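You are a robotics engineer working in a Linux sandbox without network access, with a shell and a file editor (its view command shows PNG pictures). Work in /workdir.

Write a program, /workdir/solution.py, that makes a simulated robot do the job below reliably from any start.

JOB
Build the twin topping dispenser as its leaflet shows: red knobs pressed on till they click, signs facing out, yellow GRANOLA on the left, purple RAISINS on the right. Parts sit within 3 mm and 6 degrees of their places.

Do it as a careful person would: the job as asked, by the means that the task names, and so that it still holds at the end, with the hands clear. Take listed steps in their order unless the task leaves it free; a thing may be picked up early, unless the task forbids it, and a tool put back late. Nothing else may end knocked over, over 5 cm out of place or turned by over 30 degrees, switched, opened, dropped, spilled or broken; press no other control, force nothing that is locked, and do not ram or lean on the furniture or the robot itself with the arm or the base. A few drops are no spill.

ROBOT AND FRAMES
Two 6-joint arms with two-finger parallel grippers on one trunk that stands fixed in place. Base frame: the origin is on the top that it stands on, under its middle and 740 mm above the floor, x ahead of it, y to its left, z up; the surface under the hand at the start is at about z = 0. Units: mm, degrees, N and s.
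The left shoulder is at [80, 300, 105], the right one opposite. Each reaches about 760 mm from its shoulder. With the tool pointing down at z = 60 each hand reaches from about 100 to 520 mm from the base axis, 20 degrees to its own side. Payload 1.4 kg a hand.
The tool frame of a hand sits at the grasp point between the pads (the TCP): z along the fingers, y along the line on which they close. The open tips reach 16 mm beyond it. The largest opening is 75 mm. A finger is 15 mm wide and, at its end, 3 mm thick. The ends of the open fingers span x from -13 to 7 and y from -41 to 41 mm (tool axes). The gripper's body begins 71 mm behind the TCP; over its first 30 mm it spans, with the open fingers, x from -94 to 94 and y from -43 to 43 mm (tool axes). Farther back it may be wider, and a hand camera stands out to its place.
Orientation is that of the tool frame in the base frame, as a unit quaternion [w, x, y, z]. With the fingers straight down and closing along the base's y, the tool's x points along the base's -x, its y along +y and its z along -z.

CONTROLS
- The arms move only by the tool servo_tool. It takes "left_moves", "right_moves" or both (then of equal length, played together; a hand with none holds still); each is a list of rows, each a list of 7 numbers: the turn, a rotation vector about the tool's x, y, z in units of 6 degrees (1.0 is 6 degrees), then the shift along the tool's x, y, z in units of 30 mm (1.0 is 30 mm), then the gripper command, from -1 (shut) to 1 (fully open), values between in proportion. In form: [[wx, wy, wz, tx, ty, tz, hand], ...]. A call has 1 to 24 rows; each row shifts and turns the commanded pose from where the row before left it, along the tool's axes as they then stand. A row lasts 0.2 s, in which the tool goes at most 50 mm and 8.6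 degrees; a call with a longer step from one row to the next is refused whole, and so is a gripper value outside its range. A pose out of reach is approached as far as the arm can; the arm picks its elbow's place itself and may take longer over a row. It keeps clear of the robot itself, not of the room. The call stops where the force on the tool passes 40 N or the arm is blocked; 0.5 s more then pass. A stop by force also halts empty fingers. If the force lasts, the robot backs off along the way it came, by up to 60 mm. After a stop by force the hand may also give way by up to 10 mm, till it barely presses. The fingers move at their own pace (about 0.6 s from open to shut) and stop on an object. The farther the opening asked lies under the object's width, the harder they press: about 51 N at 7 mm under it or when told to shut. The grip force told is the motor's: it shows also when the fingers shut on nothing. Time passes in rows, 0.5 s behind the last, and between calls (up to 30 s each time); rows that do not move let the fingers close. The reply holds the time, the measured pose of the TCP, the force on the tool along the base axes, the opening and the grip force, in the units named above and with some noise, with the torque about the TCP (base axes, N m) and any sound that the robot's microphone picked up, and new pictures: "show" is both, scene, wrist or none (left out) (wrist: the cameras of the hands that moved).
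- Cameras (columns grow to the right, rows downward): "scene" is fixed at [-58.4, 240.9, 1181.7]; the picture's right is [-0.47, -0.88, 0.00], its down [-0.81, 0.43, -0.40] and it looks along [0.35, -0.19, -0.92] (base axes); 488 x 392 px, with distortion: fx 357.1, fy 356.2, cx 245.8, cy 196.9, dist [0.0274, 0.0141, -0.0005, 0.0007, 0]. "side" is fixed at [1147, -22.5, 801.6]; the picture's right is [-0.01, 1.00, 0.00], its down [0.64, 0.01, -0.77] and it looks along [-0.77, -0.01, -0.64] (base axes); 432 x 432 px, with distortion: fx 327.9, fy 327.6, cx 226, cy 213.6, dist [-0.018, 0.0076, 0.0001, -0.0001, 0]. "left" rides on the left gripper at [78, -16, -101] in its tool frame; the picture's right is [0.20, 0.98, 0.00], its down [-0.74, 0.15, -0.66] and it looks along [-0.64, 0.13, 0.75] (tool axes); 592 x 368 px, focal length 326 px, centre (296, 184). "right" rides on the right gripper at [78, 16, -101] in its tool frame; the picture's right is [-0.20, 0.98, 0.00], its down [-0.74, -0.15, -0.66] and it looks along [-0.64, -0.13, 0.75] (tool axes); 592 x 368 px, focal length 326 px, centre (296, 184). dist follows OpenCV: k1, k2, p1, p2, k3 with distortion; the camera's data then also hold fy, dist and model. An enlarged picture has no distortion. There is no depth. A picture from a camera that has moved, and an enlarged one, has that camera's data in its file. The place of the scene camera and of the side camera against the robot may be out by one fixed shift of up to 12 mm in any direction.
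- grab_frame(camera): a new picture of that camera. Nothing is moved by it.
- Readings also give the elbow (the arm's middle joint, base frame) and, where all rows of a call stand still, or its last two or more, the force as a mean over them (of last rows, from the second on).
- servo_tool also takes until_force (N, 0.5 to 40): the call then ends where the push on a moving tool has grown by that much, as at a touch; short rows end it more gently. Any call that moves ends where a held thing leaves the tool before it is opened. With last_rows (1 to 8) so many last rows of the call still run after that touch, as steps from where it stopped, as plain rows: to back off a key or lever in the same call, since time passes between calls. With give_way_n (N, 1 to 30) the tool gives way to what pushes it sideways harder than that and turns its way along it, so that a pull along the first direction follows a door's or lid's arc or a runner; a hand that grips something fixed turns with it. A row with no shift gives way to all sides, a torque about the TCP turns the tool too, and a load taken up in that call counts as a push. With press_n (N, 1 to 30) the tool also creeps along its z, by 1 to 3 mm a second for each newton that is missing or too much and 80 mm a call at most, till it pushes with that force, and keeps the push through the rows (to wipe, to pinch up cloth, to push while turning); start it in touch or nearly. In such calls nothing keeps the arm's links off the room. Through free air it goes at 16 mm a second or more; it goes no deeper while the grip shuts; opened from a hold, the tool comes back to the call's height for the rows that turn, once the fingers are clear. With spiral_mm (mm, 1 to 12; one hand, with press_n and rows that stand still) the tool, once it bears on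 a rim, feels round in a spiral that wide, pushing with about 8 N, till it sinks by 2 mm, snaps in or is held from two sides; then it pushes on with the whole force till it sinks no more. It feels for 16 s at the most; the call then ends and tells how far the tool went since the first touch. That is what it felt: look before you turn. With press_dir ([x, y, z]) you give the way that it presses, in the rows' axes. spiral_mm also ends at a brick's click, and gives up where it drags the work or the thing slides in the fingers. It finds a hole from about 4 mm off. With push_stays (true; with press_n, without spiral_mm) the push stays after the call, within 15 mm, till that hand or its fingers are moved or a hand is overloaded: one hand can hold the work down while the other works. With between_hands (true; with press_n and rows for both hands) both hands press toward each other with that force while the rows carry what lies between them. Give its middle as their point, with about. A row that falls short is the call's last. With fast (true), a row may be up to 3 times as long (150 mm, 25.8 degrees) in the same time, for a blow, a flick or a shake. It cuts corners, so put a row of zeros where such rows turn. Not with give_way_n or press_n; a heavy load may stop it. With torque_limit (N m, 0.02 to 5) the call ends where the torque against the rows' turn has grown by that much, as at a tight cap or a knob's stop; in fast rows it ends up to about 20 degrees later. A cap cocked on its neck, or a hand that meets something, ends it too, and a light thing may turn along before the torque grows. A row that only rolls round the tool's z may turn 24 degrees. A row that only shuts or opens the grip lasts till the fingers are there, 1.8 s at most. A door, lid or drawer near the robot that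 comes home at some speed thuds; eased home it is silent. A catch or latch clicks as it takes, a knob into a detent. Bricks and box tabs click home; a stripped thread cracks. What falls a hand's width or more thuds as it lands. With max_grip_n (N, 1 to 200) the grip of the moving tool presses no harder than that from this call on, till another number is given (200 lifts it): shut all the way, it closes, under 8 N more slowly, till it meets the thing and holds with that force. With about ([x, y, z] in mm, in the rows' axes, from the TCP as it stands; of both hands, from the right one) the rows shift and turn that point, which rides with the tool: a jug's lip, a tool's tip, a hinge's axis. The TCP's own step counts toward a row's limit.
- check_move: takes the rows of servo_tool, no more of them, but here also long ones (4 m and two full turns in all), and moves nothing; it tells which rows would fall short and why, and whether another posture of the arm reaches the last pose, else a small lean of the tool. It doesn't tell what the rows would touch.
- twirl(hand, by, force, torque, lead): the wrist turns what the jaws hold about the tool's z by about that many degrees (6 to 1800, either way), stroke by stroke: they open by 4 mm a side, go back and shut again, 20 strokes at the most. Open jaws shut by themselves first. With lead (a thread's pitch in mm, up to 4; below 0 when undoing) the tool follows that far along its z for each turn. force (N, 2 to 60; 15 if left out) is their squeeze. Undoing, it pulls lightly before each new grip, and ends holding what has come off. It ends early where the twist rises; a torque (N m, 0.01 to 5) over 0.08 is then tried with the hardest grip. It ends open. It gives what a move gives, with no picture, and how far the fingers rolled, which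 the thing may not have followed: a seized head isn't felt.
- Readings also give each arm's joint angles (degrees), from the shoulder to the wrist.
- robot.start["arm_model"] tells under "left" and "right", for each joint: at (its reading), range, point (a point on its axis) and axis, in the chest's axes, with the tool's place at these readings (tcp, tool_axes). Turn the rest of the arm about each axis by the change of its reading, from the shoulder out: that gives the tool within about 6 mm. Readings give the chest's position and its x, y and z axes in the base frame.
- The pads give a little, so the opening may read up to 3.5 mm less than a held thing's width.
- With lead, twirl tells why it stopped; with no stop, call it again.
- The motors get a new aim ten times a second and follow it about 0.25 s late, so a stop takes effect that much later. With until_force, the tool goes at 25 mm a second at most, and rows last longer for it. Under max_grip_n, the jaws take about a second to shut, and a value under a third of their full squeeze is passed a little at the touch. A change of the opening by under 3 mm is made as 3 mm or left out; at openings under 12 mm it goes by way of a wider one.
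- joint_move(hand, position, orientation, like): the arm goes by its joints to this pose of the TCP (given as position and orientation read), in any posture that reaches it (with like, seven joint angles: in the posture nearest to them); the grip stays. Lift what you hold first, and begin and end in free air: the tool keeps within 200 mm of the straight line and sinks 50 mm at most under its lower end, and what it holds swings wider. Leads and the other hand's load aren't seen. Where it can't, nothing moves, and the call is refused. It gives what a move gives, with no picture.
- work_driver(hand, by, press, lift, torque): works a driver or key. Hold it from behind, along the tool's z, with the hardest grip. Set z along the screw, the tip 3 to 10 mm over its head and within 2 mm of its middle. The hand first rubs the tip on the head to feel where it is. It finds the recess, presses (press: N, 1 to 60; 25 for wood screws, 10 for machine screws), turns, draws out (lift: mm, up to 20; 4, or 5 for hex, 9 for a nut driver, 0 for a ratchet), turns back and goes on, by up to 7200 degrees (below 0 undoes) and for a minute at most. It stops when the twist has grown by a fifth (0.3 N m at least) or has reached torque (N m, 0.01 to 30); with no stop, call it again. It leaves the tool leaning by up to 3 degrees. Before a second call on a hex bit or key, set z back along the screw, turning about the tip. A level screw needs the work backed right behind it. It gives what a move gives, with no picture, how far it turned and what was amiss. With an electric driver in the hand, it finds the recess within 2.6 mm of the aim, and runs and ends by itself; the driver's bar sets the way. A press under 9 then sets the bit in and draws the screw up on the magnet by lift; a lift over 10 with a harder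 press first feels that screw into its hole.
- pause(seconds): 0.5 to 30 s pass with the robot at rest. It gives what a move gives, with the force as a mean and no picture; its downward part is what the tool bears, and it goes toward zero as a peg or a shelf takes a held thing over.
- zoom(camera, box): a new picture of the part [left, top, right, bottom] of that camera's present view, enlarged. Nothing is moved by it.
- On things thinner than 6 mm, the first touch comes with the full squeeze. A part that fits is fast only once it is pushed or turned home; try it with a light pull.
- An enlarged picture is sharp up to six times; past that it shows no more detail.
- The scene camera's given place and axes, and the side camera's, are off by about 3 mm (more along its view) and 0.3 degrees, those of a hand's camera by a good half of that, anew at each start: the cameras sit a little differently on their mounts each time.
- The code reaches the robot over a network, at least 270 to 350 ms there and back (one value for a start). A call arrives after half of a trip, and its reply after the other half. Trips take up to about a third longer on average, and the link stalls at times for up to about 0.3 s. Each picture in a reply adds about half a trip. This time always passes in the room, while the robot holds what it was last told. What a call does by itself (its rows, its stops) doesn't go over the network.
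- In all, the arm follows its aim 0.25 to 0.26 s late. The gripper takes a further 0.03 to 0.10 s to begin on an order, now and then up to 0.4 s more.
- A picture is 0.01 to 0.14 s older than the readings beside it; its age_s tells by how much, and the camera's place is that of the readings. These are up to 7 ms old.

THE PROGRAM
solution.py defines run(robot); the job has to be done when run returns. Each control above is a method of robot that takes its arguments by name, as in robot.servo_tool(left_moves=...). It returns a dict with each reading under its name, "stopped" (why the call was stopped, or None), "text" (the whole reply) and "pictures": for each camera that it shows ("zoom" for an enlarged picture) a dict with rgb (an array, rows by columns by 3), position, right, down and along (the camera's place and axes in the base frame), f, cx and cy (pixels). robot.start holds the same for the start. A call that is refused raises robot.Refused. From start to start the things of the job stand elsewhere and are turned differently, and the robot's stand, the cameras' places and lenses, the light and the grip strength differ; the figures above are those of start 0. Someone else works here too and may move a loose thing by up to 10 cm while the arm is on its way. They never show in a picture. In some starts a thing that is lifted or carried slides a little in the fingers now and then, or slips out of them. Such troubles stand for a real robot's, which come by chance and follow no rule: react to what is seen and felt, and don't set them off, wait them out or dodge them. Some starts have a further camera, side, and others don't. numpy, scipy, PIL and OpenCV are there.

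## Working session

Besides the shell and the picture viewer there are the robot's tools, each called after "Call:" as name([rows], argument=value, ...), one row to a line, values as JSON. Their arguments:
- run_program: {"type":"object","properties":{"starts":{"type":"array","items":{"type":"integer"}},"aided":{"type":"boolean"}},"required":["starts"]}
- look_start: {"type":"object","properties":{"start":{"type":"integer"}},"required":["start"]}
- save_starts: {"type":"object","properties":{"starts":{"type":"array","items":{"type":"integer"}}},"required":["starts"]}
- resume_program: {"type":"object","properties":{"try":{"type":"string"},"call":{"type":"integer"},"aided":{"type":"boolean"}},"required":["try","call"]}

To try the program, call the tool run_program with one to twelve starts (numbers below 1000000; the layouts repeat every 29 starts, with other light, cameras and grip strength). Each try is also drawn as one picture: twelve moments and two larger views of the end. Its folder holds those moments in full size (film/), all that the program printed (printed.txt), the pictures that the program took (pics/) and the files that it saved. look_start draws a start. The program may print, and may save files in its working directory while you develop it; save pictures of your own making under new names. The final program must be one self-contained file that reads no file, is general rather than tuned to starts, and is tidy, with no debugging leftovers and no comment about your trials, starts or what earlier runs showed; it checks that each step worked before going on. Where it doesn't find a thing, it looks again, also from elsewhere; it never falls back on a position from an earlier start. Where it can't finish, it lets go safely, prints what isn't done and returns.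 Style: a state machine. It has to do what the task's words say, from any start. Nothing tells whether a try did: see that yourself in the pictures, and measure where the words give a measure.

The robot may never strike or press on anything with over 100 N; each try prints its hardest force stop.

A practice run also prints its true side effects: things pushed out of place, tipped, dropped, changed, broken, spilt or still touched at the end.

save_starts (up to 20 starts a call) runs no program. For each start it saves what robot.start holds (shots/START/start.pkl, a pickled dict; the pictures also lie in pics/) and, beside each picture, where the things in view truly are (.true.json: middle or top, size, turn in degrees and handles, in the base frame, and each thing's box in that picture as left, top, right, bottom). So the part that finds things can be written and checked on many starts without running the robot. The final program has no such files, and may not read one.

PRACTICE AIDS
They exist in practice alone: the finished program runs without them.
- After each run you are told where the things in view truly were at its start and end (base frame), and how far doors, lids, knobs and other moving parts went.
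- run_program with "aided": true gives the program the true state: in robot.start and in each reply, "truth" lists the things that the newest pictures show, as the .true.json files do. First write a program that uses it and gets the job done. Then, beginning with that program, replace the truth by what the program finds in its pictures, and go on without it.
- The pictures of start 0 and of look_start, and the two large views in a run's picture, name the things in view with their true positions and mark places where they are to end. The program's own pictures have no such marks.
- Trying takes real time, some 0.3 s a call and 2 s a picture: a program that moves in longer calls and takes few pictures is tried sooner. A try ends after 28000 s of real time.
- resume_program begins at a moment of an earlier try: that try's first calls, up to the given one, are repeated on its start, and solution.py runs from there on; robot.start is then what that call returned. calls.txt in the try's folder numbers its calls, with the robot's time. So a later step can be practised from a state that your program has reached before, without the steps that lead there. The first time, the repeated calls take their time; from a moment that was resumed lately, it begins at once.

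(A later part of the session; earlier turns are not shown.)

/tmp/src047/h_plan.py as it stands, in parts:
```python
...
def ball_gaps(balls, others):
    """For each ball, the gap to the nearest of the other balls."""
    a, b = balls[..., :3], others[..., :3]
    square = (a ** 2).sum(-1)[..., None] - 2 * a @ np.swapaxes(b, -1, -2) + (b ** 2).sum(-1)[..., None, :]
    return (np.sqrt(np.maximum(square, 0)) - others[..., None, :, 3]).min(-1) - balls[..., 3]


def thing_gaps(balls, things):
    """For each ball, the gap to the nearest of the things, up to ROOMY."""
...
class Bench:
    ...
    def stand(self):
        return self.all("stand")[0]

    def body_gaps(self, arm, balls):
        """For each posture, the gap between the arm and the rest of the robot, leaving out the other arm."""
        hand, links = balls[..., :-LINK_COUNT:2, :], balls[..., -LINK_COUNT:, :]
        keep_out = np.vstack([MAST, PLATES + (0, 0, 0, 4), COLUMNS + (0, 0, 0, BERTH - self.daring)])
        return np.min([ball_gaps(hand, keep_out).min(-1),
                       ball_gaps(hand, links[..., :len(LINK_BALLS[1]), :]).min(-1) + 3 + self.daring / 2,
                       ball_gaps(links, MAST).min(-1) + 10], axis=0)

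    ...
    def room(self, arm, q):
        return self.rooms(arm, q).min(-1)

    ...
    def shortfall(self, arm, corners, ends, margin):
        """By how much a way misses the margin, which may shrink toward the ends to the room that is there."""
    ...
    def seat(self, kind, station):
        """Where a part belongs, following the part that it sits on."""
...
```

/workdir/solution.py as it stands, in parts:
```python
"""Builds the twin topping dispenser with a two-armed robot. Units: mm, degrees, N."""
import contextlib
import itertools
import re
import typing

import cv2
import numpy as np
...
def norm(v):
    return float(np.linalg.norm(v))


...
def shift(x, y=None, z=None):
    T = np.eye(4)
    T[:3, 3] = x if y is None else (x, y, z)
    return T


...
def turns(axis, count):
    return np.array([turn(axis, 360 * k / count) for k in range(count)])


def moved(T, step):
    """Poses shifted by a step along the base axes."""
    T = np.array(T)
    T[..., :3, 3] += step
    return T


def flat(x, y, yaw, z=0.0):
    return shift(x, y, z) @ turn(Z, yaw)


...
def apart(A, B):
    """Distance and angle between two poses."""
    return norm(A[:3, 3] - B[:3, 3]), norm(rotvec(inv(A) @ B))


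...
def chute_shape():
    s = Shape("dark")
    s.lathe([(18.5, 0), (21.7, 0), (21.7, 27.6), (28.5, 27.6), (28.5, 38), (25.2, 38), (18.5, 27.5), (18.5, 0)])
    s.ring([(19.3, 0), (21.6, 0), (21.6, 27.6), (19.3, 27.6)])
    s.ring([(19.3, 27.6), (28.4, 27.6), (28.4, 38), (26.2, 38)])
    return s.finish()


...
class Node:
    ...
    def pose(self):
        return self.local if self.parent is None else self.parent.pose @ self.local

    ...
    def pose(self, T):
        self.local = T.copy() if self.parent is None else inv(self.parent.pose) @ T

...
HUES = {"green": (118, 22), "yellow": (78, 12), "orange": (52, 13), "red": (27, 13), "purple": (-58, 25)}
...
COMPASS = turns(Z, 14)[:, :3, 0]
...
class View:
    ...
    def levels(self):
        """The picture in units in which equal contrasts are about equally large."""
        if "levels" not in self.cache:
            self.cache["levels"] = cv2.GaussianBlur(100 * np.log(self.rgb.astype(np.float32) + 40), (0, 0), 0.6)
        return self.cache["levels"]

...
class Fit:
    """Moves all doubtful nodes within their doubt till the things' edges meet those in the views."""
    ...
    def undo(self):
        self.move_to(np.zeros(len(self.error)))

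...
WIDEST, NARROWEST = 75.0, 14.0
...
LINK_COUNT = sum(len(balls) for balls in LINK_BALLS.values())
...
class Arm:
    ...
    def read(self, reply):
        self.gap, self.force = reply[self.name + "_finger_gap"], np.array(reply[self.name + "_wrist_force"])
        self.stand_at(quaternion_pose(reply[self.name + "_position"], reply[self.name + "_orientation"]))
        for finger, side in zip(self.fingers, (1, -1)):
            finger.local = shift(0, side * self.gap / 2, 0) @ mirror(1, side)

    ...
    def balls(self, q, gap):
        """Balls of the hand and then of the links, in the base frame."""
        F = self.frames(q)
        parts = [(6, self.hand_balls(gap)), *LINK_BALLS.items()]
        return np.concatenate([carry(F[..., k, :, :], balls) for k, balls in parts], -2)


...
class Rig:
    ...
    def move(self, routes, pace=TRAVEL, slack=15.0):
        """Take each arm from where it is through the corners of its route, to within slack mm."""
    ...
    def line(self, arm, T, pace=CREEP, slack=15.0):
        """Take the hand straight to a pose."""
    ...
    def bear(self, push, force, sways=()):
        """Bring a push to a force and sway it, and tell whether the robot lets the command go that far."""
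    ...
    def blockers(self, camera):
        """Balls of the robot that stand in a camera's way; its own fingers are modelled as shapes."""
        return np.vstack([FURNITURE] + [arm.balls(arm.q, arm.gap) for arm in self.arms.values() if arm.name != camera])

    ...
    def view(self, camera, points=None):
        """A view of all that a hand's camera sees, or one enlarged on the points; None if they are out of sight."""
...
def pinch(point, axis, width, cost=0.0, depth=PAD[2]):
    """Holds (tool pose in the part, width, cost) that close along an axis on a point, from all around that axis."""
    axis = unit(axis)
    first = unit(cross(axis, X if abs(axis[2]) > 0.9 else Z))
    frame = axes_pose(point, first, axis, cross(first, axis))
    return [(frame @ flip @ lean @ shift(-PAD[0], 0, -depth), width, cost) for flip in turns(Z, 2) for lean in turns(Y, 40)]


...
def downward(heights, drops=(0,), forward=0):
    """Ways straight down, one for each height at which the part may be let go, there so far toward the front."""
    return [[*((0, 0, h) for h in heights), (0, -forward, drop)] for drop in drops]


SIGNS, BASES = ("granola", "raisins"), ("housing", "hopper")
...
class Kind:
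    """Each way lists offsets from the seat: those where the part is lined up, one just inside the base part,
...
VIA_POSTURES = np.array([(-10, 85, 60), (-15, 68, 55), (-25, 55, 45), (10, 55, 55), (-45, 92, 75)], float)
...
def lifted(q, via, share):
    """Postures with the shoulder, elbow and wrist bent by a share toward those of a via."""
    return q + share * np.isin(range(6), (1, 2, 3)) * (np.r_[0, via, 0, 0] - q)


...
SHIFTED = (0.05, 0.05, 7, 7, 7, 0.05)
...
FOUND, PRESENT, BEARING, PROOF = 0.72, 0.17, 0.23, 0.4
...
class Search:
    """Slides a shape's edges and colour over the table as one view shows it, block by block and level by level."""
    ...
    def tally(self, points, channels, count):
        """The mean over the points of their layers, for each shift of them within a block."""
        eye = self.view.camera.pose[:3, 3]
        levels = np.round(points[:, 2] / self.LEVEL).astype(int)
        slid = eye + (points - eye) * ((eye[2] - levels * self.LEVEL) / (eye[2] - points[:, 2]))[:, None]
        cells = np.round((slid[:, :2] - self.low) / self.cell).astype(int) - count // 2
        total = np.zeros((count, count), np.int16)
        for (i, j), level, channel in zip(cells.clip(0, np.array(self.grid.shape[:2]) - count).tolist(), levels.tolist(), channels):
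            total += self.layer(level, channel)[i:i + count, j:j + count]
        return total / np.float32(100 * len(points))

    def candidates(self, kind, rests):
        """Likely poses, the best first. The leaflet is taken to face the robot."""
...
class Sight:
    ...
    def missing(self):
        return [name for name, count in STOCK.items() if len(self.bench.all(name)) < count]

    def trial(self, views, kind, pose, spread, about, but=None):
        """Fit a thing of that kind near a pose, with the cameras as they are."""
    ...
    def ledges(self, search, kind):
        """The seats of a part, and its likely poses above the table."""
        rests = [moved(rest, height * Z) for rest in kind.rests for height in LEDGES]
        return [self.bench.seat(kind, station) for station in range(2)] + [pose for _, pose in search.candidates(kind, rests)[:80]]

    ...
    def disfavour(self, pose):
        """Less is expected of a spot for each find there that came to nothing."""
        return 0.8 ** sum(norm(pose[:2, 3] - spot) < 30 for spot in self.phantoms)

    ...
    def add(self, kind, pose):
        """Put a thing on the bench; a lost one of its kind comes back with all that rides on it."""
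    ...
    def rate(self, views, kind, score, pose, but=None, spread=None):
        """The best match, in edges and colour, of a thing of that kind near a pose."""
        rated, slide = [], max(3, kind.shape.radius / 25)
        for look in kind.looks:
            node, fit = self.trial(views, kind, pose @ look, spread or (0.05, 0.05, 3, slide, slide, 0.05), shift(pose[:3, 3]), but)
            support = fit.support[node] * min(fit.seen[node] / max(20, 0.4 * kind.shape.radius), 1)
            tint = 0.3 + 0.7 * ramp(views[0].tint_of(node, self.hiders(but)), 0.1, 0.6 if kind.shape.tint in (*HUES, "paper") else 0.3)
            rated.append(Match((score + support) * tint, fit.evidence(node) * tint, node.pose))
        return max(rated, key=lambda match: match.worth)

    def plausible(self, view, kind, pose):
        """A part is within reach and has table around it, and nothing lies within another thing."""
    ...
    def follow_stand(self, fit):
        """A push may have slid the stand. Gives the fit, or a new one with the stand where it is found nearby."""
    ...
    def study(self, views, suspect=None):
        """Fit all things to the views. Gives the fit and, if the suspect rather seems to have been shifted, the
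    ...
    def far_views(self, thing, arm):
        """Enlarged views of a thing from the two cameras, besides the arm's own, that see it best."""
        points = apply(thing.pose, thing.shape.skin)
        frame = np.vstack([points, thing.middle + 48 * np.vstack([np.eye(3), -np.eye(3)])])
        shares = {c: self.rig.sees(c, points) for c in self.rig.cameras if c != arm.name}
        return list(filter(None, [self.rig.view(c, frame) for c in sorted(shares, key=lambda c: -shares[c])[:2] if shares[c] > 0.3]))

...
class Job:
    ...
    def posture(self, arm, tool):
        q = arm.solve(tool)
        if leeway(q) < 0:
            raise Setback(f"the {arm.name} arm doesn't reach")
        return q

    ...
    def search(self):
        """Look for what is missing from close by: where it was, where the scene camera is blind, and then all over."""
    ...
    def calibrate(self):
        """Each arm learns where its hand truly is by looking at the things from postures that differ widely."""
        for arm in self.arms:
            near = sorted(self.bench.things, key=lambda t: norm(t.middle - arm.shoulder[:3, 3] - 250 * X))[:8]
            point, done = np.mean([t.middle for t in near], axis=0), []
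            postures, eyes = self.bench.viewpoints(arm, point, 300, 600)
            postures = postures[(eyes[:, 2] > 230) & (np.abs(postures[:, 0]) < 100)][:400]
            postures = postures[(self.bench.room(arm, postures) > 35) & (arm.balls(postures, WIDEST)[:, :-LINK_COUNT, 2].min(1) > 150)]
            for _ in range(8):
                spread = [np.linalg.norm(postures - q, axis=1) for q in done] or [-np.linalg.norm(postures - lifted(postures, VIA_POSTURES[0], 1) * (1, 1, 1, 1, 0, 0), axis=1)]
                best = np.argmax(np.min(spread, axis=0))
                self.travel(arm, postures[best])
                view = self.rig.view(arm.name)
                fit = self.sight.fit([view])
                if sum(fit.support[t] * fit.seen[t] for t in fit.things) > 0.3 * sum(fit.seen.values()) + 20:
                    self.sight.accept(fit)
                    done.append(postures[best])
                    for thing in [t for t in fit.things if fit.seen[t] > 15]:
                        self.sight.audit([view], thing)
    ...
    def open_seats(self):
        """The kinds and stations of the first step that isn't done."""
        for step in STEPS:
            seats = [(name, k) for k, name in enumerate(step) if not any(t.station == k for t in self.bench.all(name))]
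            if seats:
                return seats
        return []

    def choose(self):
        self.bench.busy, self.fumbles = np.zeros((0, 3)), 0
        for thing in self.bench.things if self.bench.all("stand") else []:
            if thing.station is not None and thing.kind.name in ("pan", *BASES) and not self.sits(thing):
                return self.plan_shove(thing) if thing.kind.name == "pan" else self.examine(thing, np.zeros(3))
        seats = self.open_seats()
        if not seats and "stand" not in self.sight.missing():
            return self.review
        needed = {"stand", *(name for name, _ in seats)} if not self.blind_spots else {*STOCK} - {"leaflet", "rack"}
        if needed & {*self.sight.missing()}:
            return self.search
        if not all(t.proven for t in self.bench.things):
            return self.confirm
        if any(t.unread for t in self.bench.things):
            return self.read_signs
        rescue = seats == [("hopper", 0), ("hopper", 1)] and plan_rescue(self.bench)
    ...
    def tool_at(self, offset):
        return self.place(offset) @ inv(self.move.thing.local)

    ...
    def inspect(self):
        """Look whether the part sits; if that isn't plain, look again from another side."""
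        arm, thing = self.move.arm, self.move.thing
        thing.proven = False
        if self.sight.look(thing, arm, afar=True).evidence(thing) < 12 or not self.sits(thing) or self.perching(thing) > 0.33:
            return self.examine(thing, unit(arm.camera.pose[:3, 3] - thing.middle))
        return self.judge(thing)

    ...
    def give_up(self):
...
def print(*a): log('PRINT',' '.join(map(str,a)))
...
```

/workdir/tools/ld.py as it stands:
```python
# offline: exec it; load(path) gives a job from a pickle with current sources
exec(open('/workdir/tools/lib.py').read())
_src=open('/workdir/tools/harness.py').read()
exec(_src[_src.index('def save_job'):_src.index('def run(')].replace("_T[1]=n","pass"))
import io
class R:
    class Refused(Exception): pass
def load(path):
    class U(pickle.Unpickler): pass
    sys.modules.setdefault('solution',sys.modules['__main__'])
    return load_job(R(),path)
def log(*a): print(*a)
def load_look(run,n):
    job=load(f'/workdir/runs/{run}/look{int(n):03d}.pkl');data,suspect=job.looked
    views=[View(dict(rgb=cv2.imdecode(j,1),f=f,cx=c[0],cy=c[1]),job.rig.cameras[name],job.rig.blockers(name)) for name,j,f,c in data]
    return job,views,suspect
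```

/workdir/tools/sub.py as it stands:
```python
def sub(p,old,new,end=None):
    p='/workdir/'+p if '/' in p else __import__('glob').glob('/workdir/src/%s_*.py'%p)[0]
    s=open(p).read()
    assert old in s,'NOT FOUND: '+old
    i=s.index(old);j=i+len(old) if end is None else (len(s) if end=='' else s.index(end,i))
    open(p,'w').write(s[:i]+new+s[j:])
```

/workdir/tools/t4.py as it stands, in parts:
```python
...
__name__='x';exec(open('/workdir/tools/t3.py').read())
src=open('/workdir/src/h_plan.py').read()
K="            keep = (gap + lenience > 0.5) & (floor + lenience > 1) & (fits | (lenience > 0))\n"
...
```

```bash
cd /workdir && cat src/d_vision.py
```

```text
# ---------------------------------------------------------------- poses and how well they are known


class Node:
    """A frame that rides on a parent. The basis spans the ways in which its pose may be wrong."""

    def __init__(self, local, parent=None, shape=None, basis=np.eye(6)):
        self.local, self.parent, self.shape, self.basis = local.copy(), parent, shape, basis

    @property
    def pose(self):
        return self.local if self.parent is None else self.parent.pose @ self.local

    @pose.setter
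    def pose(self, T):
        self.local = T.copy() if self.parent is None else inv(self.parent.pose) @ T

    def chain(self):
        return [self] if self.parent is None else self.parent.chain() + [self]


class Belief:
    """The joint covariance of all nodes whose pose is in doubt."""

    def __init__(self):
        self.slots, self.covariance = {}, np.zeros((0, 0))

    def doubt(self, node, spread, keep=0.0, about=None):
        """Keep a share of the node's doubt and add more, given in its own frame or in the frame about."""
        added = np.diag(np.square(spread))
        if about is not None:
            T = inv(node.pose) @ about
            change = np.kron(np.eye(2), T[:3, :3])
            change[3:, :3] = cross(T[:3, 3], np.radians(T[:3, :3].T)).T
            added = change @ added @ change.T
        if node not in self.slots:
            self.slots[node] = len(self.covariance) + np.arange(len(added))
            self.covariance = np.pad(self.covariance, (0, len(added)))
        own = self.slots[node]
        self.covariance[own] *= keep
        self.covariance[:, own] *= keep
        self.covariance[np.ix_(own, own)] += added


# ---------------------------------------------------------------- pictures

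HUES = {"green": (118, 22), "yellow": (78, 12), "orange": (52, 13), "red": (27, 13), "purple": (-58, 25)}
SHADES = {"dark": (0.95, 0.7), "white": (0.9, 1.2), "paper": (1.15, 1.4)}
COMPASS = turns(Z, 14)[:, :3, 0]
TABLE_CORE = np.mgrid[60:540:12, -540:540:12, 0:1].reshape(3, -1).T


def camera_pose(picture):
    return axes_pose(picture["position"], picture["right"], picture["down"], picture["along"])


def ramp(x, low, high):
    return np.clip((x - low) / (high - low), 0, 1)


class View:
    """An undistorted picture, the node of its camera, and balls (x, y, z, r) that block its sight."""

    def __init__(self, picture, camera, balls=np.zeros((0, 4))):
        self.f, self.centre = picture["f"], np.array([picture["cx"], picture["cy"]]) - 0.5
        self.rgb, self.camera, self.cache = np.ascontiguousarray(picture["rgb"]), camera, {}
        self.size = np.array(self.rgb.shape[1::-1])
        self.sight = np.full(self.rgb.shape[:2], 9999, np.uint16)
        pixels, depth = self.project(balls[:, :3])
        for k in np.argsort(-depth):
            if depth[k] > 1.5 * balls[k, 3] and np.abs(pixels[k]).max() < 1e4:
                radius = int(1.1 * self.f * balls[k, 3] / depth[k]) + 2
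                cv2.circle(self.sight, tuple(pixels[k].astype(int).tolist()), radius, int(depth[k]), -1)
        u, v = self.project(TABLE_CORE[self.shows(TABLE_CORE)])[0].astype(int).T
        self.grey = np.percentile(self.rgb[v, u] if len(u) > 50 else self.rgb[::5, ::5].reshape(-1, 3), 60, axis=0) + 1

    def project(self, points):
        c = apply(inv(self.camera.pose), points)
        return self.centre + self.f * c[..., :2] / np.maximum(c[..., 2:], 1.0), c[..., 2]

    def shows(self, points):
        """Which points lie in the picture and clear of the balls."""
        pixels, depth = self.project(points)
        inside = np.all((pixels > 3) & (pixels < self.size - 4), axis=-1) & (depth > 15)
        u, v = np.where(inside[..., None], pixels, 0).astype(int).T
        return inside & (depth < self.sight[v, u])

    def levels(self):
        """The picture in units in which equal contrasts are about equally large."""
        if "levels" not in self.cache:
            self.cache["levels"] = cv2.GaussianBlur(100 * np.log(self.rgb.astype(np.float32) + 40), (0, 0), 0.6)
        return self.cache["levels"]

    def grain(self):
        """The slope across an edge that noise alone makes."""
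        if "grain" not in self.cache:
            strips = cv2.blur(self.levels(), (1, 7))[::7]
            slope = np.sqrt(((strips[:, 2:] - strips[:, :-2]) ** 2).mean(2)) / 2
            self.cache["grain"] = max(float(np.percentile(slope, 35)), 0.1)
        return self.cache["grain"]

    def edge_maps(self, blur):
        """For eight edge directions, how clearly such an edge lies at each pixel, in hundredths."""
        if blur not in self.cache:
            a = b = 0
            for channel in cv2.split(self.levels()):
                channel = cv2.GaussianBlur(channel, (0, 0), 0.9)
                gx, gy = cv2.Sobel(channel, -1, 1, 0, scale=0.072), cv2.Sobel(channel, -1, 0, 1, scale=0.072)
                a, b = a + gx * gx - gy * gy, b + 2 * gx * gy
            strength = np.hypot(a, b) + 1e-6
            noise = max(float(np.median(strength[::4, ::4])), 0.01)
            level = 100 * strength / (strength + 14 * noise + 0.5 * cv2.blur(strength, (7, 7)))
            maps = np.zeros((8,) + level.shape, np.int8)
            for k, (c, s) in enumerate(turns(Z, 8)[:, :2, 0].tolist()):
                m = cv2.dilate(level * (np.maximum(a * c + b * s, 0) / strength) ** 2, np.ones((blur, blur), np.uint8))
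                m = cv2.GaussianBlur(m, (0, 0), 0.5 * blur)
                maps[k] = m - 0.6 * cv2.blur(m, (10 * blur + 1, 10 * blur + 1))
            self.cache[blur] = maps
        return self.cache[blur]

    def likeness(self, colours, tint):
        """How much colours look like a tint, from 0 to 1, beside the grey of the table."""
        r, g, b = np.moveaxis(colours.astype(np.float32) / self.grey.astype(np.float32), -1, 0)
        u, v = (r - g) / (r + g + b + 0.25), (0.5 * (r + g) - b) / (r + g + b + 0.25)
        chroma, bright = np.hypot(u, v), (r + g + b) / 3
        if tint in HUES:
            hue, width = HUES[tint]
            return ramp(chroma, 0.04, 0.11) * np.exp(-0.5 * (wrap(np.degrees(np.arctan2(v, u)) - hue) / width) ** 2)
        if tint == "grey":
            return ramp(chroma, 0.07, 0.035)
        if tint == "clear":
            return ramp(-u - v, 0, 0.04) * ramp(bright, 0.5, 0.75) * ramp(chroma, 0.16, 0.1)
        return ramp(chroma, 0.12, 0.06) * ramp(bright, *SHADES[tint])

    def tint_of(self, node, others):
        """How much the node's place in the picture has the node's colour."""
        return self.share(apply(node.pose, node.shape.inner), node.shape.tint, others)

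    def share(self, points, tint, hiders):
        u, v = self.project(points[unhidden(self, points, hiders)])[0].round().astype(int).T
        return float(self.likeness(self.rgb[v, u], tint).sum() / max(len(u), 4))

    def surroundings(self, node):
        """Points of the table that are seen just outside a thing's outline."""
        eye, points = self.camera.pose[:3, 3], apply(node.pose, node.shape.hull)
        shadow = eye + (points - eye) * (eye[2] / np.maximum(eye[2] - points[:, 2:], 10))
        return shadow[np.argmax(COMPASS @ shadow.T, axis=1)] + 9 * COMPASS


def unhidden(view, points, nodes):
    """Indices of the points that the view shows and that none of the nodes hides."""
    index, eye = np.flatnonzero(view.shows(points)), view.camera.pose[:3, 3]
    for node in nodes:
        if len(index):
            U = inv(node.pose)
            index = index[~node.shape.hides(apply(U, eye), apply(U, points[index]))]
    return index


def shadowed(eye, points, balls):
    """Which points have one of the balls between them and the eye."""
    rays = points - eye
    ahead = np.clip((balls[:, :3] - eye) @ rays.T / (rays ** 2).sum(1), 0, 1)
    return (np.linalg.norm(eye + ahead[..., None] * rays - balls[:, None, :3], axis=2) < balls[:, 3:]).any(0)


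def obscured(eye, points, nodes):
    """Which points the nodes hide from an eye or let show only dimly."""
    found = np.zeros(len(points), bool)
    for node in nodes:
        if shadowed(eye, points[~found], np.r_[apply(node.pose, node.shape.middle), node.shape.radius][None]).any():
            local = [apply(inv(node.pose), p) for p in (eye, points[~found])]
            found[~found] = node.shape.hides(*local) | node.shape.veils(*local)
    return found


def facing_edges(view, node, gap):
    """Indices of the node's edge points that face the view, about gap pixels apart."""
    shape = node.shape
    rays = shape.points - apply(inv(node.pose), view.camera.pose[:3, 3])
    distance = np.linalg.norm(rays, axis=1)
    index = np.flatnonzero(shape.rank < EDGE_STEP * view.f / (distance * gap))
    rays = rays[index] / distance[index, None]
    face1, face2 = (rays * shape.n1[index]).sum(1), (rays * shape.n2[index]).sum(1)
    crease = (np.minimum(face1, face2) < 0) | shape.clear[index] | shape.hollow[index]
    across = np.linalg.norm(cross(rays, shape.run[index]), axis=1)
    dense = shape.rank[index] < EDGE_STEP * view.f * across / (distance[index] * gap)
    return index[np.where(shape.smooth[index], face1 * face2 < 0, crease) & dense & (across > 0.35)]


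def visible_edges(view, node, others, gap):
    index = facing_edges(view, node, gap)
    points = apply(node.pose, node.shape.points[index] + 0.3 * node.shape.out[index])
    return index[unhidden(view, points, [node] + [o for o in others if o is not node])]


def edge_geometry(view, node, index):
    """World points, their pixels, the edges' normals in the picture and the pixels' rate per mm."""
    T, C = node.pose, view.camera.pose
    points = apply(T, node.shape.points[index])
    c = (points - C[:3, 3]) @ C[:3, :3]
    c[:, 2] = np.maximum(c[:, 2], 1.0)
    ray = c[:, :2] / c[:, 2:]
    run = node.shape.run[index] @ T[:3, :3].T @ C[:3, :3]
    tangent = unit(run[:, :2] - ray * run[:, 2:])
    normal = np.c_[-tangent[:, 1], tangent[:, 0]]
    rate = np.c_[normal, -(normal * ray).sum(1)] * (view.f / c[:, 2:])
    return points, view.centre + view.f * ray, normal, rate @ C[:3, :3].T


def direction_bins(normal):
    return np.round(np.arctan2(normal[:, 1], normal[:, 0]) * 8 / np.pi).astype(int) % 8


def edge_peaks(view, pixels, normal, reach):
    """The three clearest edges across each model edge: their offsets and how sure they are."""
    steps = np.arange(-reach - 2, reach + 3, dtype=np.float32)
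    taps = np.array([-3, -1.5, 0, 1.5, 3], np.float32)
    n = normal.astype(np.float32)[:, None, None, :]
    grid = pixels.astype(np.float32)[:, None, None, :] + n * steps[:, None, None] \
        + n[..., ::-1] * np.float32([1, -1]) * taps[:, None]
    image = cv2.remap(view.levels(), grid.reshape(len(pixels), -1, 2), None, cv2.INTER_LINEAR,
                      borderMode=cv2.BORDER_REPLICATE)
    profile = image.reshape(len(pixels), len(steps), len(taps), 3).mean(2)
    slope = np.sqrt(((profile[:, 2:] - profile[:, :-2]) ** 2).mean(2)) / 2
    before, here, after = slope[:, :-2], slope[:, 1:-1], slope[:, 2:]
    height = np.where((here > before) & (here >= after), here, 0)
    best = np.argsort(-height, axis=1)[:, :3]
    before, here, after, height = (np.take_along_axis(a, best, 1) for a in (before, here, after, height))
    offset = steps[2:-2][best] + np.clip(0.5 * (after - before) / np.maximum(2 * here - before - after, 1e-6), -1, 1)
    sure = height ** 2 / (height ** 2 + (4.5 * view.grain()) ** 2 + (0.25 * height[:, :1]) ** 2)
    return offset, sure ** 2


# ---------------------------------------------------------------- fitting shapes to pictures


class Fit:
    """Moves all doubtful nodes within their doubt till the things' edges meet those in the views."""

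    def __init__(self, belief, views, things, hiders):
        self.belief, self.views, self.things, self.hiders = belief, views, things, hiders
        chains = [n for end in things + [v.camera for v in views] for n in end.chain()]
        self.free = [n for n in dict.fromkeys(chains) if n in belief.slots]
        self.slots = np.concatenate([belief.slots[n] for n in self.free])
        ends = np.cumsum([n.basis.shape[1] for n in self.free])
        self.columns = {n: slice(end - n.basis.shape[1], end) for n, end in zip(self.free, ends)}
        self.origin = [n.local for n in self.free]
        self.covariance = belief.covariance[np.ix_(self.slots, self.slots)]
        self.prior = self.hessian = np.linalg.inv(self.covariance)
        self.error, self.rough = np.zeros(len(self.slots)), self.covariance
        self.support, self.seen, self.pairs, self.met = {}, {}, [], np.zeros(0)

    def move_to(self, error):
        self.error = error
        for node, origin in zip(self.free, self.origin):
            node.local = origin @ untwist(node.basis @ error[self.columns[node]])

    def jacobian(self, view, node, points, rate):
        motion = np.zeros((6, len(self.slots)))
        for sign, end in ((1, node), (-1, view.camera)):
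            T = np.eye(4)
            for link in end.chain():
                T = T @ link.local
                if link in self.columns:
                    spin, slide = np.radians(T[:3, :3] @ link.basis[:3]), T[:3, :3] @ link.basis[3:]
                    motion[:, self.columns[link]] += sign * np.vstack([spin, slide + cross(T[:3, 3], spin.T).T])
        return np.hstack([cross(points, rate), rate]) @ motion

    def template(self, view, pairs):
        parts = [edge_geometry(view, node, index) for node, index in pairs]
        rows = [self.jacobian(view, node, part[0], part[3]) for (node, _), part in zip(pairs, parts)]
        return np.concatenate([p[1] for p in parts]), np.concatenate([p[2] for p in parts]), np.concatenate(rows)

    def align(self, view, things):
        """Find the things roughly, by sliding their edges over the view in likely attitudes."""
        pairs = [(t, visible_edges(view, t, self.hiders, 8)) for t in things]
        total = sum(len(index) for _, index in pairs)
        if total < 12:
            return
        pairs = [(t, index[::1 + total // 130]) for t, index in pairs]
        pixels, normal, J = self.template(view, pairs)
        sliding = np.linalg.solve(normal.T @ normal + 0.01 * np.eye(2), normal.T @ J)
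        bending = J - normal @ sliding
        slide_spread = sliding @ self.rough @ sliding.T + 4 * np.eye(2)
        gain = self.rough @ sliding.T @ np.linalg.inv(slide_spread)
        root = np.linalg.cholesky(self.rough - gain @ sliding @ self.rough + 1e-9 * np.eye(len(J.T)))
        _, sizes, modes = np.linalg.svd(bending @ root / np.sqrt(len(J)), full_matrices=False)
        reach = int(min(3 * np.sqrt(np.linalg.eigvalsh(slide_spread)[-1]), 120))
        if reach < 9 and sizes[0] < 2:
            return
        counts = np.minimum((sizes[:3] / 1.6).astype(int), (4, 2, 1))
        steps = np.arange(-reach, reach + 1, 2)
        shifts = np.stack(np.meshgrid(steps, steps), -1)
        unlikely = 0.004 * (shifts @ np.linalg.inv(slide_spread) * shifts).sum(-1)
        maps = np.pad(view.edge_maps(3), ((0, 0), (reach, reach), (reach, reach)))
        start, best = self.error, (-np.inf, self.error)
        for amounts in itertools.product(*(np.arange(-c, c + 1) * 2.4 / (c + 0.5) for c in counts)):
            error = start + root @ modes[:3].T @ amounts
            self.move_to(error)
            pixels = np.concatenate([view.project(apply(t.pose, t.shape.points[index]))[0] for t, index in pairs])
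            pixels = np.clip(pixels.round().astype(int), 0, view.size - 1)
            score = np.zeros(unlikely.shape, np.int16)
            for (u, v), k in zip(pixels.tolist(), direction_bins(normal).tolist()):
                score += maps[k, v:v + 2 * reach + 1:2, u:u + 2 * reach + 1:2]
            score = score / (100 * len(pixels)) - unlikely - 0.004 * np.square(amounts).sum()
            if score.max() > best[0]:
                best = score.max(), error + gain @ shifts.reshape(-1, 2)[score.argmax()]
        self.move_to(best[1])
        self.rough = np.linalg.inv(np.linalg.inv(self.rough) + J.T @ J / len(J))

    def refine(self, reaches=(8, 4, 3)):
        """Sets, for each thing, how many of its edge points are seen and what share of them is met."""
        pairs, met = [], np.zeros(0)
        for stage, reach in enumerate(reaches):
            if stage == 0 or reaches[stage - 1] > 4:
                pairs = [(v, t, visible_edges(v, t, self.hiders, 7)) for v in self.views for t in self.things]
                pairs = [pair for pair in pairs if len(pair[2]) > 2]
            if not pairs:
                break
            parts = []
            for view, thing, index in pairs:
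                points, pixels, normal, rate = edge_geometry(view, thing, index)
                slack = np.hypot(0.45, 0.12 * np.linalg.norm(rate, axis=1))
                crowd = np.full(len(index), 1 / (2 + len(index) / 40))
                parts.append((self.jacobian(view, thing, points, rate), *edge_peaks(view, pixels, normal, reach),
                              slack, crowd))
            J, offset, sure, slack, crowd = (np.concatenate(c) for c in zip(*parts))
            step = np.zeros(len(self.error))
            for width in np.geomspace(0.5 * reach, 0.12 * reach, 6):
                spread = np.hypot(width, slack)
                like = sure * np.exp(-0.5 * ((offset - (J @ step)[:, None]) / spread[:, None]) ** 2)
                share = like / (0.12 + like.sum(1, keepdims=True))
                weight = share.sum(1) * crowd / spread ** 2
                aim = (share * offset).sum(1) / np.maximum(share.sum(1), 1e-9)
                self.hessian = self.prior + J.T @ (J * weight[:, None])
                step = np.linalg.solve(self.hessian, J.T @ (weight * aim) - self.prior @ self.error)
            self.move_to(self.error + step)
            met = (sure * np.exp(-0.5 * ((offset - (J @ step)[:, None]) / (slack[:, None] + 0.35)) ** 2)).max(1)
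        self.pairs, self.met = pairs, met
        owners = np.array([self.things.index(t) for _, t, index in pairs for _ in index], int)
        for k, thing in enumerate(self.things):
            self.seen[thing] = int((owners == k).sum())
            self.support[thing] = float(met[owners == k].sum() / max(self.seen[thing], 1)) if pairs else 0.0
        return self

    def evidence(self, thing):
        """How many more of the thing's edge points are met than would be by chance."""
        return self.seen[thing] * (self.support[thing] - 0.22)

    def lacks(self, thing, count, share):
        """Whether more than count of a thing's edge points lie in plain sight, and less than a share of them is met."""
        if self.seen[thing] <= count or self.support[thing] >= share:
            return False
        clear = [node for node in self.hiders if node.shape.panes and node is not thing]
        plain = np.concatenate([~obscured(view.camera.pose[:3, 3], apply(t.pose, t.shape.points[index]), clear) & (t is thing)
                                for view, t, index in self.pairs])
        return plain.sum() > count and self.met[plain].mean() < share

    def undo(self):
        self.move_to(np.zeros(len(self.error)))

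    def accept(self):
        """Hand what was learnt on to all other nodes in the belief."""
        belief = self.belief
        gain = belief.covariance[:, self.slots] @ self.prior
        change = gain @ self.error
        covariance = belief.covariance - gain @ (self.covariance - np.linalg.inv(self.hessian)) @ gain.T
        belief.covariance = (covariance + covariance.T) / 2
        for node, slots in belief.slots.items():
            if node not in self.columns:
                node.local = node.local @ untwist(node.basis @ change[slots])
```

```bash
cd /workdir && cat > /tmp/e2.py <<'EOF'
exec(open('/workdir/tools/sub.py').read())
sub('a','''"""Builds the twin topping dispenser with a two-armed robot. Units: mm, degrees, N."""
''','''"""Builds the twin topping dispenser with a two-armed robot. Units: mm, degrees, N.

Every thing has an edge model that is fitted to the pictures. The same fits tell how far the cameras and the soft
joints are from their readings. Holds, ways and routes are planned on those models, and the state machine Job, at the
end of the file, takes each part through the steps: find, grasp, carry, line up, insert, let go, inspect.
"""
''')
sub('j','''                spread = [np.linalg.norm(postures - q, axis=1) for q in done] or [-np.linalg.norm(postures - lifted(postures, VIA_POSTURES[0], 1) * (1, 1, 1, 1, 0, 0), axis=1)]
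''','''                plain = lifted(postures, VIA_POSTURES[0], 1) * (1, 1, 1, 1, 0, 0)
                spread = [np.linalg.norm(postures - q, axis=1) for q in done] or [-np.linalg.norm(postures - plain, axis=1)]
''')
EOF
python /tmp/e2.py
cat > tools/build.sh <<'EOF'
#!/bin/bash
# tidy final build
cd /workdir
python - <<'PY'
import glob
parts=[open(p).read().strip('\n') for p in sorted(glob.glob('/workdir/src/[a-y]_*.py'))]
open('/workdir/solution.py','w').write('\n\n\n'.join(parts)+'\n')
PY
python -m py_compile solution.py
EOF
tools/build.sh; wc solution.py; awk 'length>130{print FILENAME": "FNR": "length}' solution.py; python -m pyflakes solution.py 2>&1 | head; python - <<'EOF'
import ast,re,collections
src=open('/workdir/solution.py').read()
tree=ast.parse(src)
names=collections.Counter(re.findall(r'\w+',src))
defs=set()
for n in ast.walk(tree):
    if isinstance(n,(ast.FunctionDef,ast.ClassDef)): defs.add(n.name)
    if isinstance(n,ast.Name) and isinstance(n.ctx,ast.Store): defs.add(n.id)
    if isinstance(n,ast.Attribute) and isinstance(n.ctx,ast.Store): defs.add(n.attr)
    if isinstance(n,ast.arg): defs.add(n.arg)
print([d for d in defs if names[d]<2])
# unused args / locals per function
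for f in ast.walk(tree):
    if isinstance(f,ast.FunctionDef):
        loads={n.id for n in ast.walk(f) if isinstance(n,ast.Name) and isinstance(n.ctx,ast.Load)}
        stores={n.id for n in ast.walk(f) if isinstance(n,ast.Name) and isinstance(n.ctx,ast.Store)}|{a.arg for a in f.args.args}
        u=stores-loads-{'self','_'}
        if u: print(f.name,u)
attrs_load={n.attr for n in ast.walk(tree) if isinstance(n,ast.Attribute) and isinstance(n.ctx,ast.Load)}
print({n.attr for n in ast.walk(tree) if isinstance(n,ast.Attribute) and isinstance(n.ctx,ast.Store)}-attrs_load)
EOF
grep -n "open(\|pickle\|truth\|import " solution.py
```

```text
  3143  19837 163853 solution.py
solution.py: 1406: 133
solution.py: 2054: 132
solution.py: 2085: 131
solution.py: 2131: 142
solution.py: 2142: 131
solution.py: 2214: 132
solution.py: 2216: 135
solution.py: 2227: 135
solution.py: 2230: 131
solution.py: 2285: 133
solution.py: 2301: 131
solution.py: 2317: 133
solution.py: 2615: 135
solution.py: 2797: 139
solution.py: 2955: 136
solution.py: 3128: 131
python3.13: No module named pyflakes
[]
body_gaps {'arm'}
{'along'}
7:import contextlib
8:import itertools
9:import re
10:import typing
12:import cv2
13:import numpy as np
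14:from scipy import ndimage
15:from scipy.spatial import ConvexHull
```

```bash
cd /workdir && awk 'length>130{print FILENAME":"FNR": "$0}' src/*.py; grep -n "body_gaps\|self.along\|\.along" src/*.py tools/*.py | cut -c1-170
```

```text
src/g_kinds.py:121:         Kind("chute", chute_shape(), turns(Z, 24), pinch((0, 0, 33), X, 57) + pinch((0, 0, 17), X, 43.4, 2), shift(0, 0, 57.4), None,
src/i_sight.py:74:         for (i, j), level, channel in zip(cells.clip(0, np.array(self.grid.shape[:2]) - count).tolist(), levels.tolist(), channels):
src/i_sight.py:105:             found += [(best[i, j], flat(x + (i - count // 2) * self.cell, y + (j - count // 2) * self.cell, best_yaw[i, j]) @ rest)
src/i_sight.py:151:                 if worth * self.disfavour(pose) > FOUND * kind.clarity ** 0.5 and name in self.missing() and self.plausible(view, kind, pose):
src/i_sight.py:162:         return [self.bench.seat(kind, station) for station in range(2)] + [pose for _, pose in search.candidates(kind, rests)[:80]]
src/i_sight.py:234:             node, fit = self.trial(views, kind, pose @ look, spread or (0.05, 0.05, 3, slide, slide, 0.05), shift(pose[:3, 3]), but)
src/i_sight.py:236:             tint = 0.3 + 0.7 * ramp(views[0].tint_of(node, self.hiders(but)), 0.1, 0.6 if kind.shape.tint in (*HUES, "paper") else 0.3)
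src/i_sight.py:247:         others = [t for t in self.bench.things if not {kind.name, t.kind.name} <= {"rack", *SIGNS} and t.parent not in self.bench.lost]
src/i_sight.py:250:         return not any(inside) and thing_gaps(balls, others).min() > -0.5 and ball_gaps(balls, self.rig.blockers(None)).min() > -25
src/i_sight.py:305:                 trials = [self.trial(fit.views[k:] + fit.views[:k], stand.kind, stand.pose, SHIFTED, shift(stand.pose[:3, 3]), stand)
src/i_sight.py:321:             guesses = [suspect.pose @ misfit for misfit in suspect.kind.misfits[:None if isinstance(suspect.parent, Thing) else 1]]
src/i_sight.py:337:         return list(filter(None, [self.rig.view(c, frame) for c in sorted(shares, key=lambda c: -shares[c])[:2] if shares[c] > 0.3]))
src/j_job.py:240:             postures = postures[(self.bench.room(arm, postures) > 35) & (arm.balls(postures, WIDEST)[:, :-LINK_COUNT, 2].min(1) > 150)]
src/j_job.py:422:         postures, seated = [self.posture(arm, self.tool_at(offset)) for offset in self.move.way[:-2]], self.move.target.station is not None
src/j_job.py:580:                         or self.snapped or norm(arm.force) > min(26 + 3 * self.presses, 34) or self.shortfall(np.zeros(3)) < start - 16:
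src/j_job.py:753:         print(f"not done: {', '.join(name for name, _ in seats)} and the steps that follow" if seats else "not checked to the end")
src/b_shape.py:135:        self.line, self.along = line[keep], along[keep]
src/h_plan.py:125:    def body_gaps(self, arm, balls):
src/h_plan.py:139:        return np.stack([self.table_gaps(arm, balls), np.minimum(self.body_gaps(arm, balls), arm.berth(q) + 10),
src/h_plan.py:344:                + 5 * ramp(-bench.body_gaps(arm, arm.balls(led, 0.0)), -15, 20)
src/h_plan.py:357:            gap = np.minimum(gap, bench.body_gaps(arm, balls).min(1) - 3)
src/h_plan.py:458:        part = part[np.all(np.minimum(bench.table_gaps(arm, balls), bench.body_gaps(arm, balls)) > (6.5, 10), axis=1)]
src/h_plan.py:459:        part = part[bench.body_gaps(arm, arm.balls(led[part], 0.0)) > 0]
tools/t4.py:10:    G=np.array([(thing_gaps(balls,[t])-sl)[:,0] for t in others]);g=np.minimum(G.min((0,2)),bench.body_gaps(arm,balls)[:,0]-3);fl=(balls[...,2]-balls[...,3
tools/t4.py:12:        t,k=np.unravel_index(G[:,i].argmin(),G[:,i].shape);print('        ',others[t].kind.name,'ball',k,balls[i,0,k].round(),'%.1f'%g[i],'body %.0f'%bench
tools/x7.py:12:            b=arm.balls(part,50.); g=job.bench.body_gaps(arm,b); o=ball_gaps(b,other.balls(other.q,75.)).min(1)
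```

```bash
cd /workdir && cat > /tmp/e3.py <<'EOF'
exec(open('/workdir/tools/sub.py').read())
sub('b','''        self.line, self.along = line[keep], along[keep]
        self.n1, self.n2, self.smooth, self.clear = (a[self.line] for a in (n1, n2, smooth, clear))
        self.rank = (np.arange(len(self.line)) * 0.618034) % 1
''','''        self.n1, self.n2, self.smooth, self.clear = (a[line[keep]] for a in (n1, n2, smooth, clear))
        self.rank = (np.arange(len(self.points)) * 0.618034) % 1
''')
p='/workdir/src/h_plan.py';s=open(p).read()
s=s.replace('def body_gaps(self, arm, balls)','def body_gaps(self, balls)').replace('body_gaps(arm, ','body_gaps(')
s=s.replace("the gap between the arm and the rest of the robot, leaving","the gap between an arm's balls and the rest of the robot, leaving")
open(p,'w').write(s)
sub('g','''        Kind("chute", chute_shape(), turns(Z, 24), pinch((0, 0, 33), X, 57) + pinch((0, 0, 17), X, 43.4, 2), shift(0, 0, 57.4), None,
             downward((62, 31, 23), (0, 8, 12, 16), 0.9)),
''','''        Kind("chute", chute_shape(), turns(Z, 24), pinch((0, 0, 33), X, 57) + pinch((0, 0, 17), X, 43.4, 2),
             shift(0, 0, 57.4), None, downward((62, 31, 23), (0, 8, 12, 16), 0.9)),
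''')
sub('i','''        total = np.zeros((count, count), np.int16)
        for (i, j), level, channel in zip(cells.clip(0, np.array(self.grid.shape[:2]) - count).tolist(), levels.tolist(), channels):
''','''        cells, total = cells.clip(0, np.array(self.grid.shape[:2]) - count), np.zeros((count, count), np.int16)
        for (i, j), level, channel in zip(cells.tolist(), levels.tolist(), channels):
''')
sub('i','''            found += [(best[i, j], flat(x + (i - count // 2) * self.cell, y + (j - count // 2) * self.cell, best_yaw[i, j]) @ rest)
                      for i, j in np.argwhere(peaks)]
''','''            steps = (np.arange(count) - count // 2) * self.cell
            found += [(best[i, j], flat(x + steps[i], y + steps[j], best_yaw[i, j]) @ rest) for i, j in np.argwhere(peaks)]
''')
sub('i','''                if worth * self.disfavour(pose) > FOUND * kind.clarity ** 0.5 and name in self.missing() and self.plausible(view, kind, pose):
''','''                likely = worth * self.disfavour(pose) > FOUND * kind.clarity ** 0.5
                if likely and name in self.missing() and self.plausible(view, kind, pose):
''')
sub('i','''        return [self.bench.seat(kind, station) for station in range(2)] + [pose for _, pose in search.candidates(kind, rests)[:80]]
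''','''        seats = [self.bench.seat(kind, station) for station in range(2)]
        return seats + [pose for _, pose in search.candidates(kind, rests)[:80]]
''')
sub('i','''        for look in kind.looks:
            node, fit = self.trial(views, kind, pose @ look, spread or (0.05, 0.05, 3, slide, slide, 0.05), shift(pose[:3, 3]), but)
''','''        spread, vivid = spread or (0.05, 0.05, 3, slide, slide, 0.05), 0.6 if kind.shape.tint in (*HUES, "paper") else 0.3
        for look in kind.looks:
            node, fit = self.trial(views, kind, pose @ look, spread, shift(pose[:3, 3]), but)
''')
sub('i','''0.1, 0.6 if kind.shape.tint in (*HUES, "paper") else 0.3)
''','''0.1, vivid)
''')
sub('i','''        others = [t for t in self.bench.things if not {kind.name, t.kind.name} <= {"rack", *SIGNS} and t.parent not in self.bench.lost]
''','''        others = [t for t in self.bench.things
                  if not {kind.name, t.kind.name} <= {"rack", *SIGNS} and t.parent not in self.bench.lost]
''')
sub('i','''        return not any(inside) and thing_gaps(balls, others).min() > -0.5 and ball_gaps(balls, self.rig.blockers(None)).min() > -25
''','''        return not any(inside) and thing_gaps(balls, others).min() > -0.5 \\
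            and ball_gaps(balls, self.rig.blockers(None)).min() > -25
''')
sub('i','''                trials = [self.trial(fit.views[k:] + fit.views[:k], stand.kind, stand.pose, SHIFTED, shift(stand.pose[:3, 3]), stand)
                          for k in range(len(fit.views))]
''','''                orders = [fit.views[k:] + fit.views[:k] for k in range(len(fit.views))]
                trials = [self.trial(views, stand.kind, stand.pose, SHIFTED, shift(stand.pose[:3, 3]), stand) for views in orders]
''')
sub('i','''            guesses = [suspect.pose @ misfit for misfit in suspect.kind.misfits[:None if isinstance(suspect.parent, Thing) else 1]]
''','''            misfits = suspect.kind.misfits if isinstance(suspect.parent, Thing) else suspect.kind.misfits[:1]
            guesses = [suspect.pose @ misfit for misfit in misfits]
''')
sub('i','''        return list(filter(None, [self.rig.view(c, frame) for c in sorted(shares, key=lambda c: -shares[c])[:2] if shares[c] > 0.3]))
''','''        best = sorted(shares, key=lambda c: -shares[c])[:2]
        return list(filter(None, [self.rig.view(c, frame) for c in best if shares[c] > 0.3]))
''')
sub('j','''            postures = postures[(self.bench.room(arm, postures) > 35) & (arm.balls(postures, WIDEST)[:, :-LINK_COUNT, 2].min(1) > 150)]
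''','''            high = arm.balls(postures, WIDEST)[:, :-LINK_COUNT, 2].min(1) > 150
            postures = postures[(self.bench.room(arm, postures) > 35) & high]
''')
sub('j','''        postures, seated = [self.posture(arm, self.tool_at(offset)) for offset in self.move.way[:-2]], self.move.target.station is not None
''','''        postures = [self.posture(arm, self.tool_at(offset)) for offset in self.move.way[:-2]]
        seated = self.move.target.station is not None
''')
sub('j','''                if not any(self.rig.bear(push, force * thrust, sways if force > 18 else ()) for thrust in thrusts) \\
                        or self.snapped or norm(arm.force) > min(26 + 3 * self.presses, 34) or self.shortfall(np.zeros(3)) < start - 16:
                    break
''','''                borne = any(self.rig.bear(push, force * thrust, sways if force > 18 else ()) for thrust in thrusts)
                enough = norm(arm.force) > min(26 + 3 * self.presses, 34) or self.shortfall(np.zeros(3)) < start - 16
                if self.snapped or enough or not borne:
                    break
''')
sub('j','''        seats = self.open_seats()
        print(f"not done: {', '.join(name for name, _ in seats)} and the steps that follow" if seats else "not checked to the end")
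''','''        parts = ", ".join(name for name, _ in self.open_seats())
        print(f"not done: {parts} and the steps that follow" if parts else "not checked to the end")
''')
EOF
python /tmp/e3.py && tools/build.sh && awk 'length>130{print FILENAME":"FNR": "$0}' solution.py; diff -r /tmp/src047 src | grep -c '^[<>]'; cat tools/t8.py | head -30; cat tools/lib.py | head -30
```

```text
83
# offline find on saved panoramas
exec(open('/workdir/tools/lib.py').read())
class R:
    Refused=Exception
_K=make_kinds();make_kinds=lambda:_K
done=set()
for p in sorted(glob.glob('/workdir/runs/*/pano.pkl'))[::-1]:
    s=int(re.findall(r'start(\d+)',p)[0])
    if s in done or (sys.argv[1:] and str(s) not in sys.argv[1:]): continue
    done.add(s);P=pickle.load(open(p,'rb'));r=R();r.start=dict(P['start']);r.start['pictures']={k:unpng(v) for k,v in r.start['pictures'].items()}
    job=Job(r)
    for h,q in P['q'].items(): job.rig.arms[h].stand_at(job.rig.arms[h].reading_at(q))
    v=View(unpng(P['pic']),job.rig.cameras['scene'],job.rig.blockers('scene'));t0=time.time();job.sight.find(v)
    bad=[(t.kind.name,t.middle[:2].round()) for t in job.bench.things if t.kind.name not in('leaflet','rack') and not any(TRUE_KIND[u['name']]==t.kind.name and norm(u['centre']-t.middle)<30 for u in TR[s%29])]
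    L=job.bench.all('leaflet');grey=min(v.share(v.surroundings(t),'grey',[]) for t in job.bench.things if t.kind.holds)
    print(s,'missing',job.sight.missing(),'unmatched',bad,'leaflet',L and (L[0].pose[:2,3].round(),round(yaw_of(L[0].pose))),'grey %.2f'%grey,'%.0fs'%(time.time()-t0),flush=True)
# offline lib: exec it.  Loads the src modules plus helpers.
import glob,pickle,time,json,sys,os
for _f in sorted(glob.glob('/workdir/src/[a-y]_*.py')): exec(compile(open(_f).read(),_f,'exec'))
exec(open('/workdir/tools/dev.py').read())
sys.path.insert(0,'/workdir/tools');from mont import mont
np.set_printoptions(precision=2,suppress=True,linewidth=170)
TR=pickle.load(open('/workdir/tools/truth.pkl','rb'))
def start_of(s): return pickle.load(open(f'/workdir/shots/{s}/start.pkl','rb'))
```

```bash
cd /workdir && (timeout 400 python tools/fake.py "[0]" > /tmp/f1.txt 2>&1 & timeout 300 python tools/t8.py 127 2>&1 | tail -5; cat tools/lk.py | head -20; wait; cat /tmp/f1.txt)
```

```text
127 missing [] unmatched [('knob', array([ 141., -322.]))] leaflet (array([501., -96.]), -90) grey 0.50 15s
# montage of looks (re-fitted with current sources): lk.py rundir cols scale n[:view[:x,y,w,h]] ...   (n with suffix b = before the fit, r = raw)
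exec(open('/workdir/tools/ld.py').read())
d,cols,sc=sys.argv[1],int(sys.argv[2]),float(sys.argv[3]);ims=[]
for a in sys.argv[4:]:
    n,*rest=a.split(':');job,views,sus=load_look(d,n.rstrip('br'))
    if n[-1] not in 'br':
        L=sus.local if sus else None;fit,ch=job.sight.study(views,sus);print(end="" if ch is None else "CHANGE %s "%twist(ch))
        if sus: print(n,sus.kind.name,twist(inv(L)@sus.local),fit.seen[sus],round(fit.support[sus],2))
    for k,v in enumerate(views):
        if rest and str(k) not in rest[0]: continue
        im=draw(v,job.bench.things if n[-1]!='r' else [],job.sight.hiders(),scale=sc,gain=1.3,gap=6)
        if len(rest)>1: x,y,w,h=(int(float(t)*sc) for t in rest[1].split(','));im=im[y:y+h,x:x+w].copy()
        cv2.putText(im,n,(3,14),0,.5,(255,255,255),1);ims.append(im)
mont(ims,'/workdir/v/a.png',cols)
0 rows 692 [223, 52, 0, 0] pa149 ch155 ho161 wh166 kn216 ho216 ra283 gr280 co267
0 t709 cpu153 panL0 panR2 chuR2 houL0 houR0 wheR2 wheL3 knoL0 knoR0 RhopL6 hopL1 hopR2 raiR2 graL3 covL0 covR0
```

```bash
cd /workdir && cat > /tmp/t.py <<'EOF'
exec(open('/workdir/tools/ld.py').read())
job,views,sus=load_look('runs/045_start127','100') if os.path.exists('runs/045_start127/look100.pkl') and False else load_look('045_start127','100')
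s=job.sight
fit,ch=s.study(views,sus);print(sus and sus.kind.name,fit.support[sus],ch);fit.undo()
st=job.bench.stand;p=st.pose;st.pose=moved(p,(9,6,0));f=s.fit(views);print(f.support[st]);Fit.lacks=lambda *a:True;f=s.follow_stand(f);print(f.support[st],apart(p,st.pose))
job.rig.view=lambda c,fr:c
print(s.far_views(sus,job.arms[0]))
print(len(s.ledges(Search(views[0],3.0,sus.middle+50*COMPASS),sus.kind)))
job.finish=lambda:None;job.lay_aside=lambda:None;job.give_up()
EOF
cat tools/ld.py | head; python /tmp/t.py 2>&1 | tail; tools/build.sh; cp -r src /tmp/src047b; cp solution.py /tmp/final047.py
```

```text
# offline: exec it; load(path) gives a job from a pickle with current sources
exec(open('/workdir/tools/lib.py').read())
_src=open('/workdir/tools/harness.py').read()
exec(_src[_src.index('def save_job'):_src.index('def run(')].replace("_T[1]=n","pass"))
import io
class R:
    class Refused(Exception): pass
def load(path):
    class U(pickle.Unpickler): pass
    sys.modules.setdefault('solution',sys.modules['__main__'])
wheel 0.5871597255865254 None
0.2078909456334252
0.5765453737293911 (0.7935786385710071, 0.39061070043211704)
['side', 'scene']
4
not done: wheel and the steps that follow
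```

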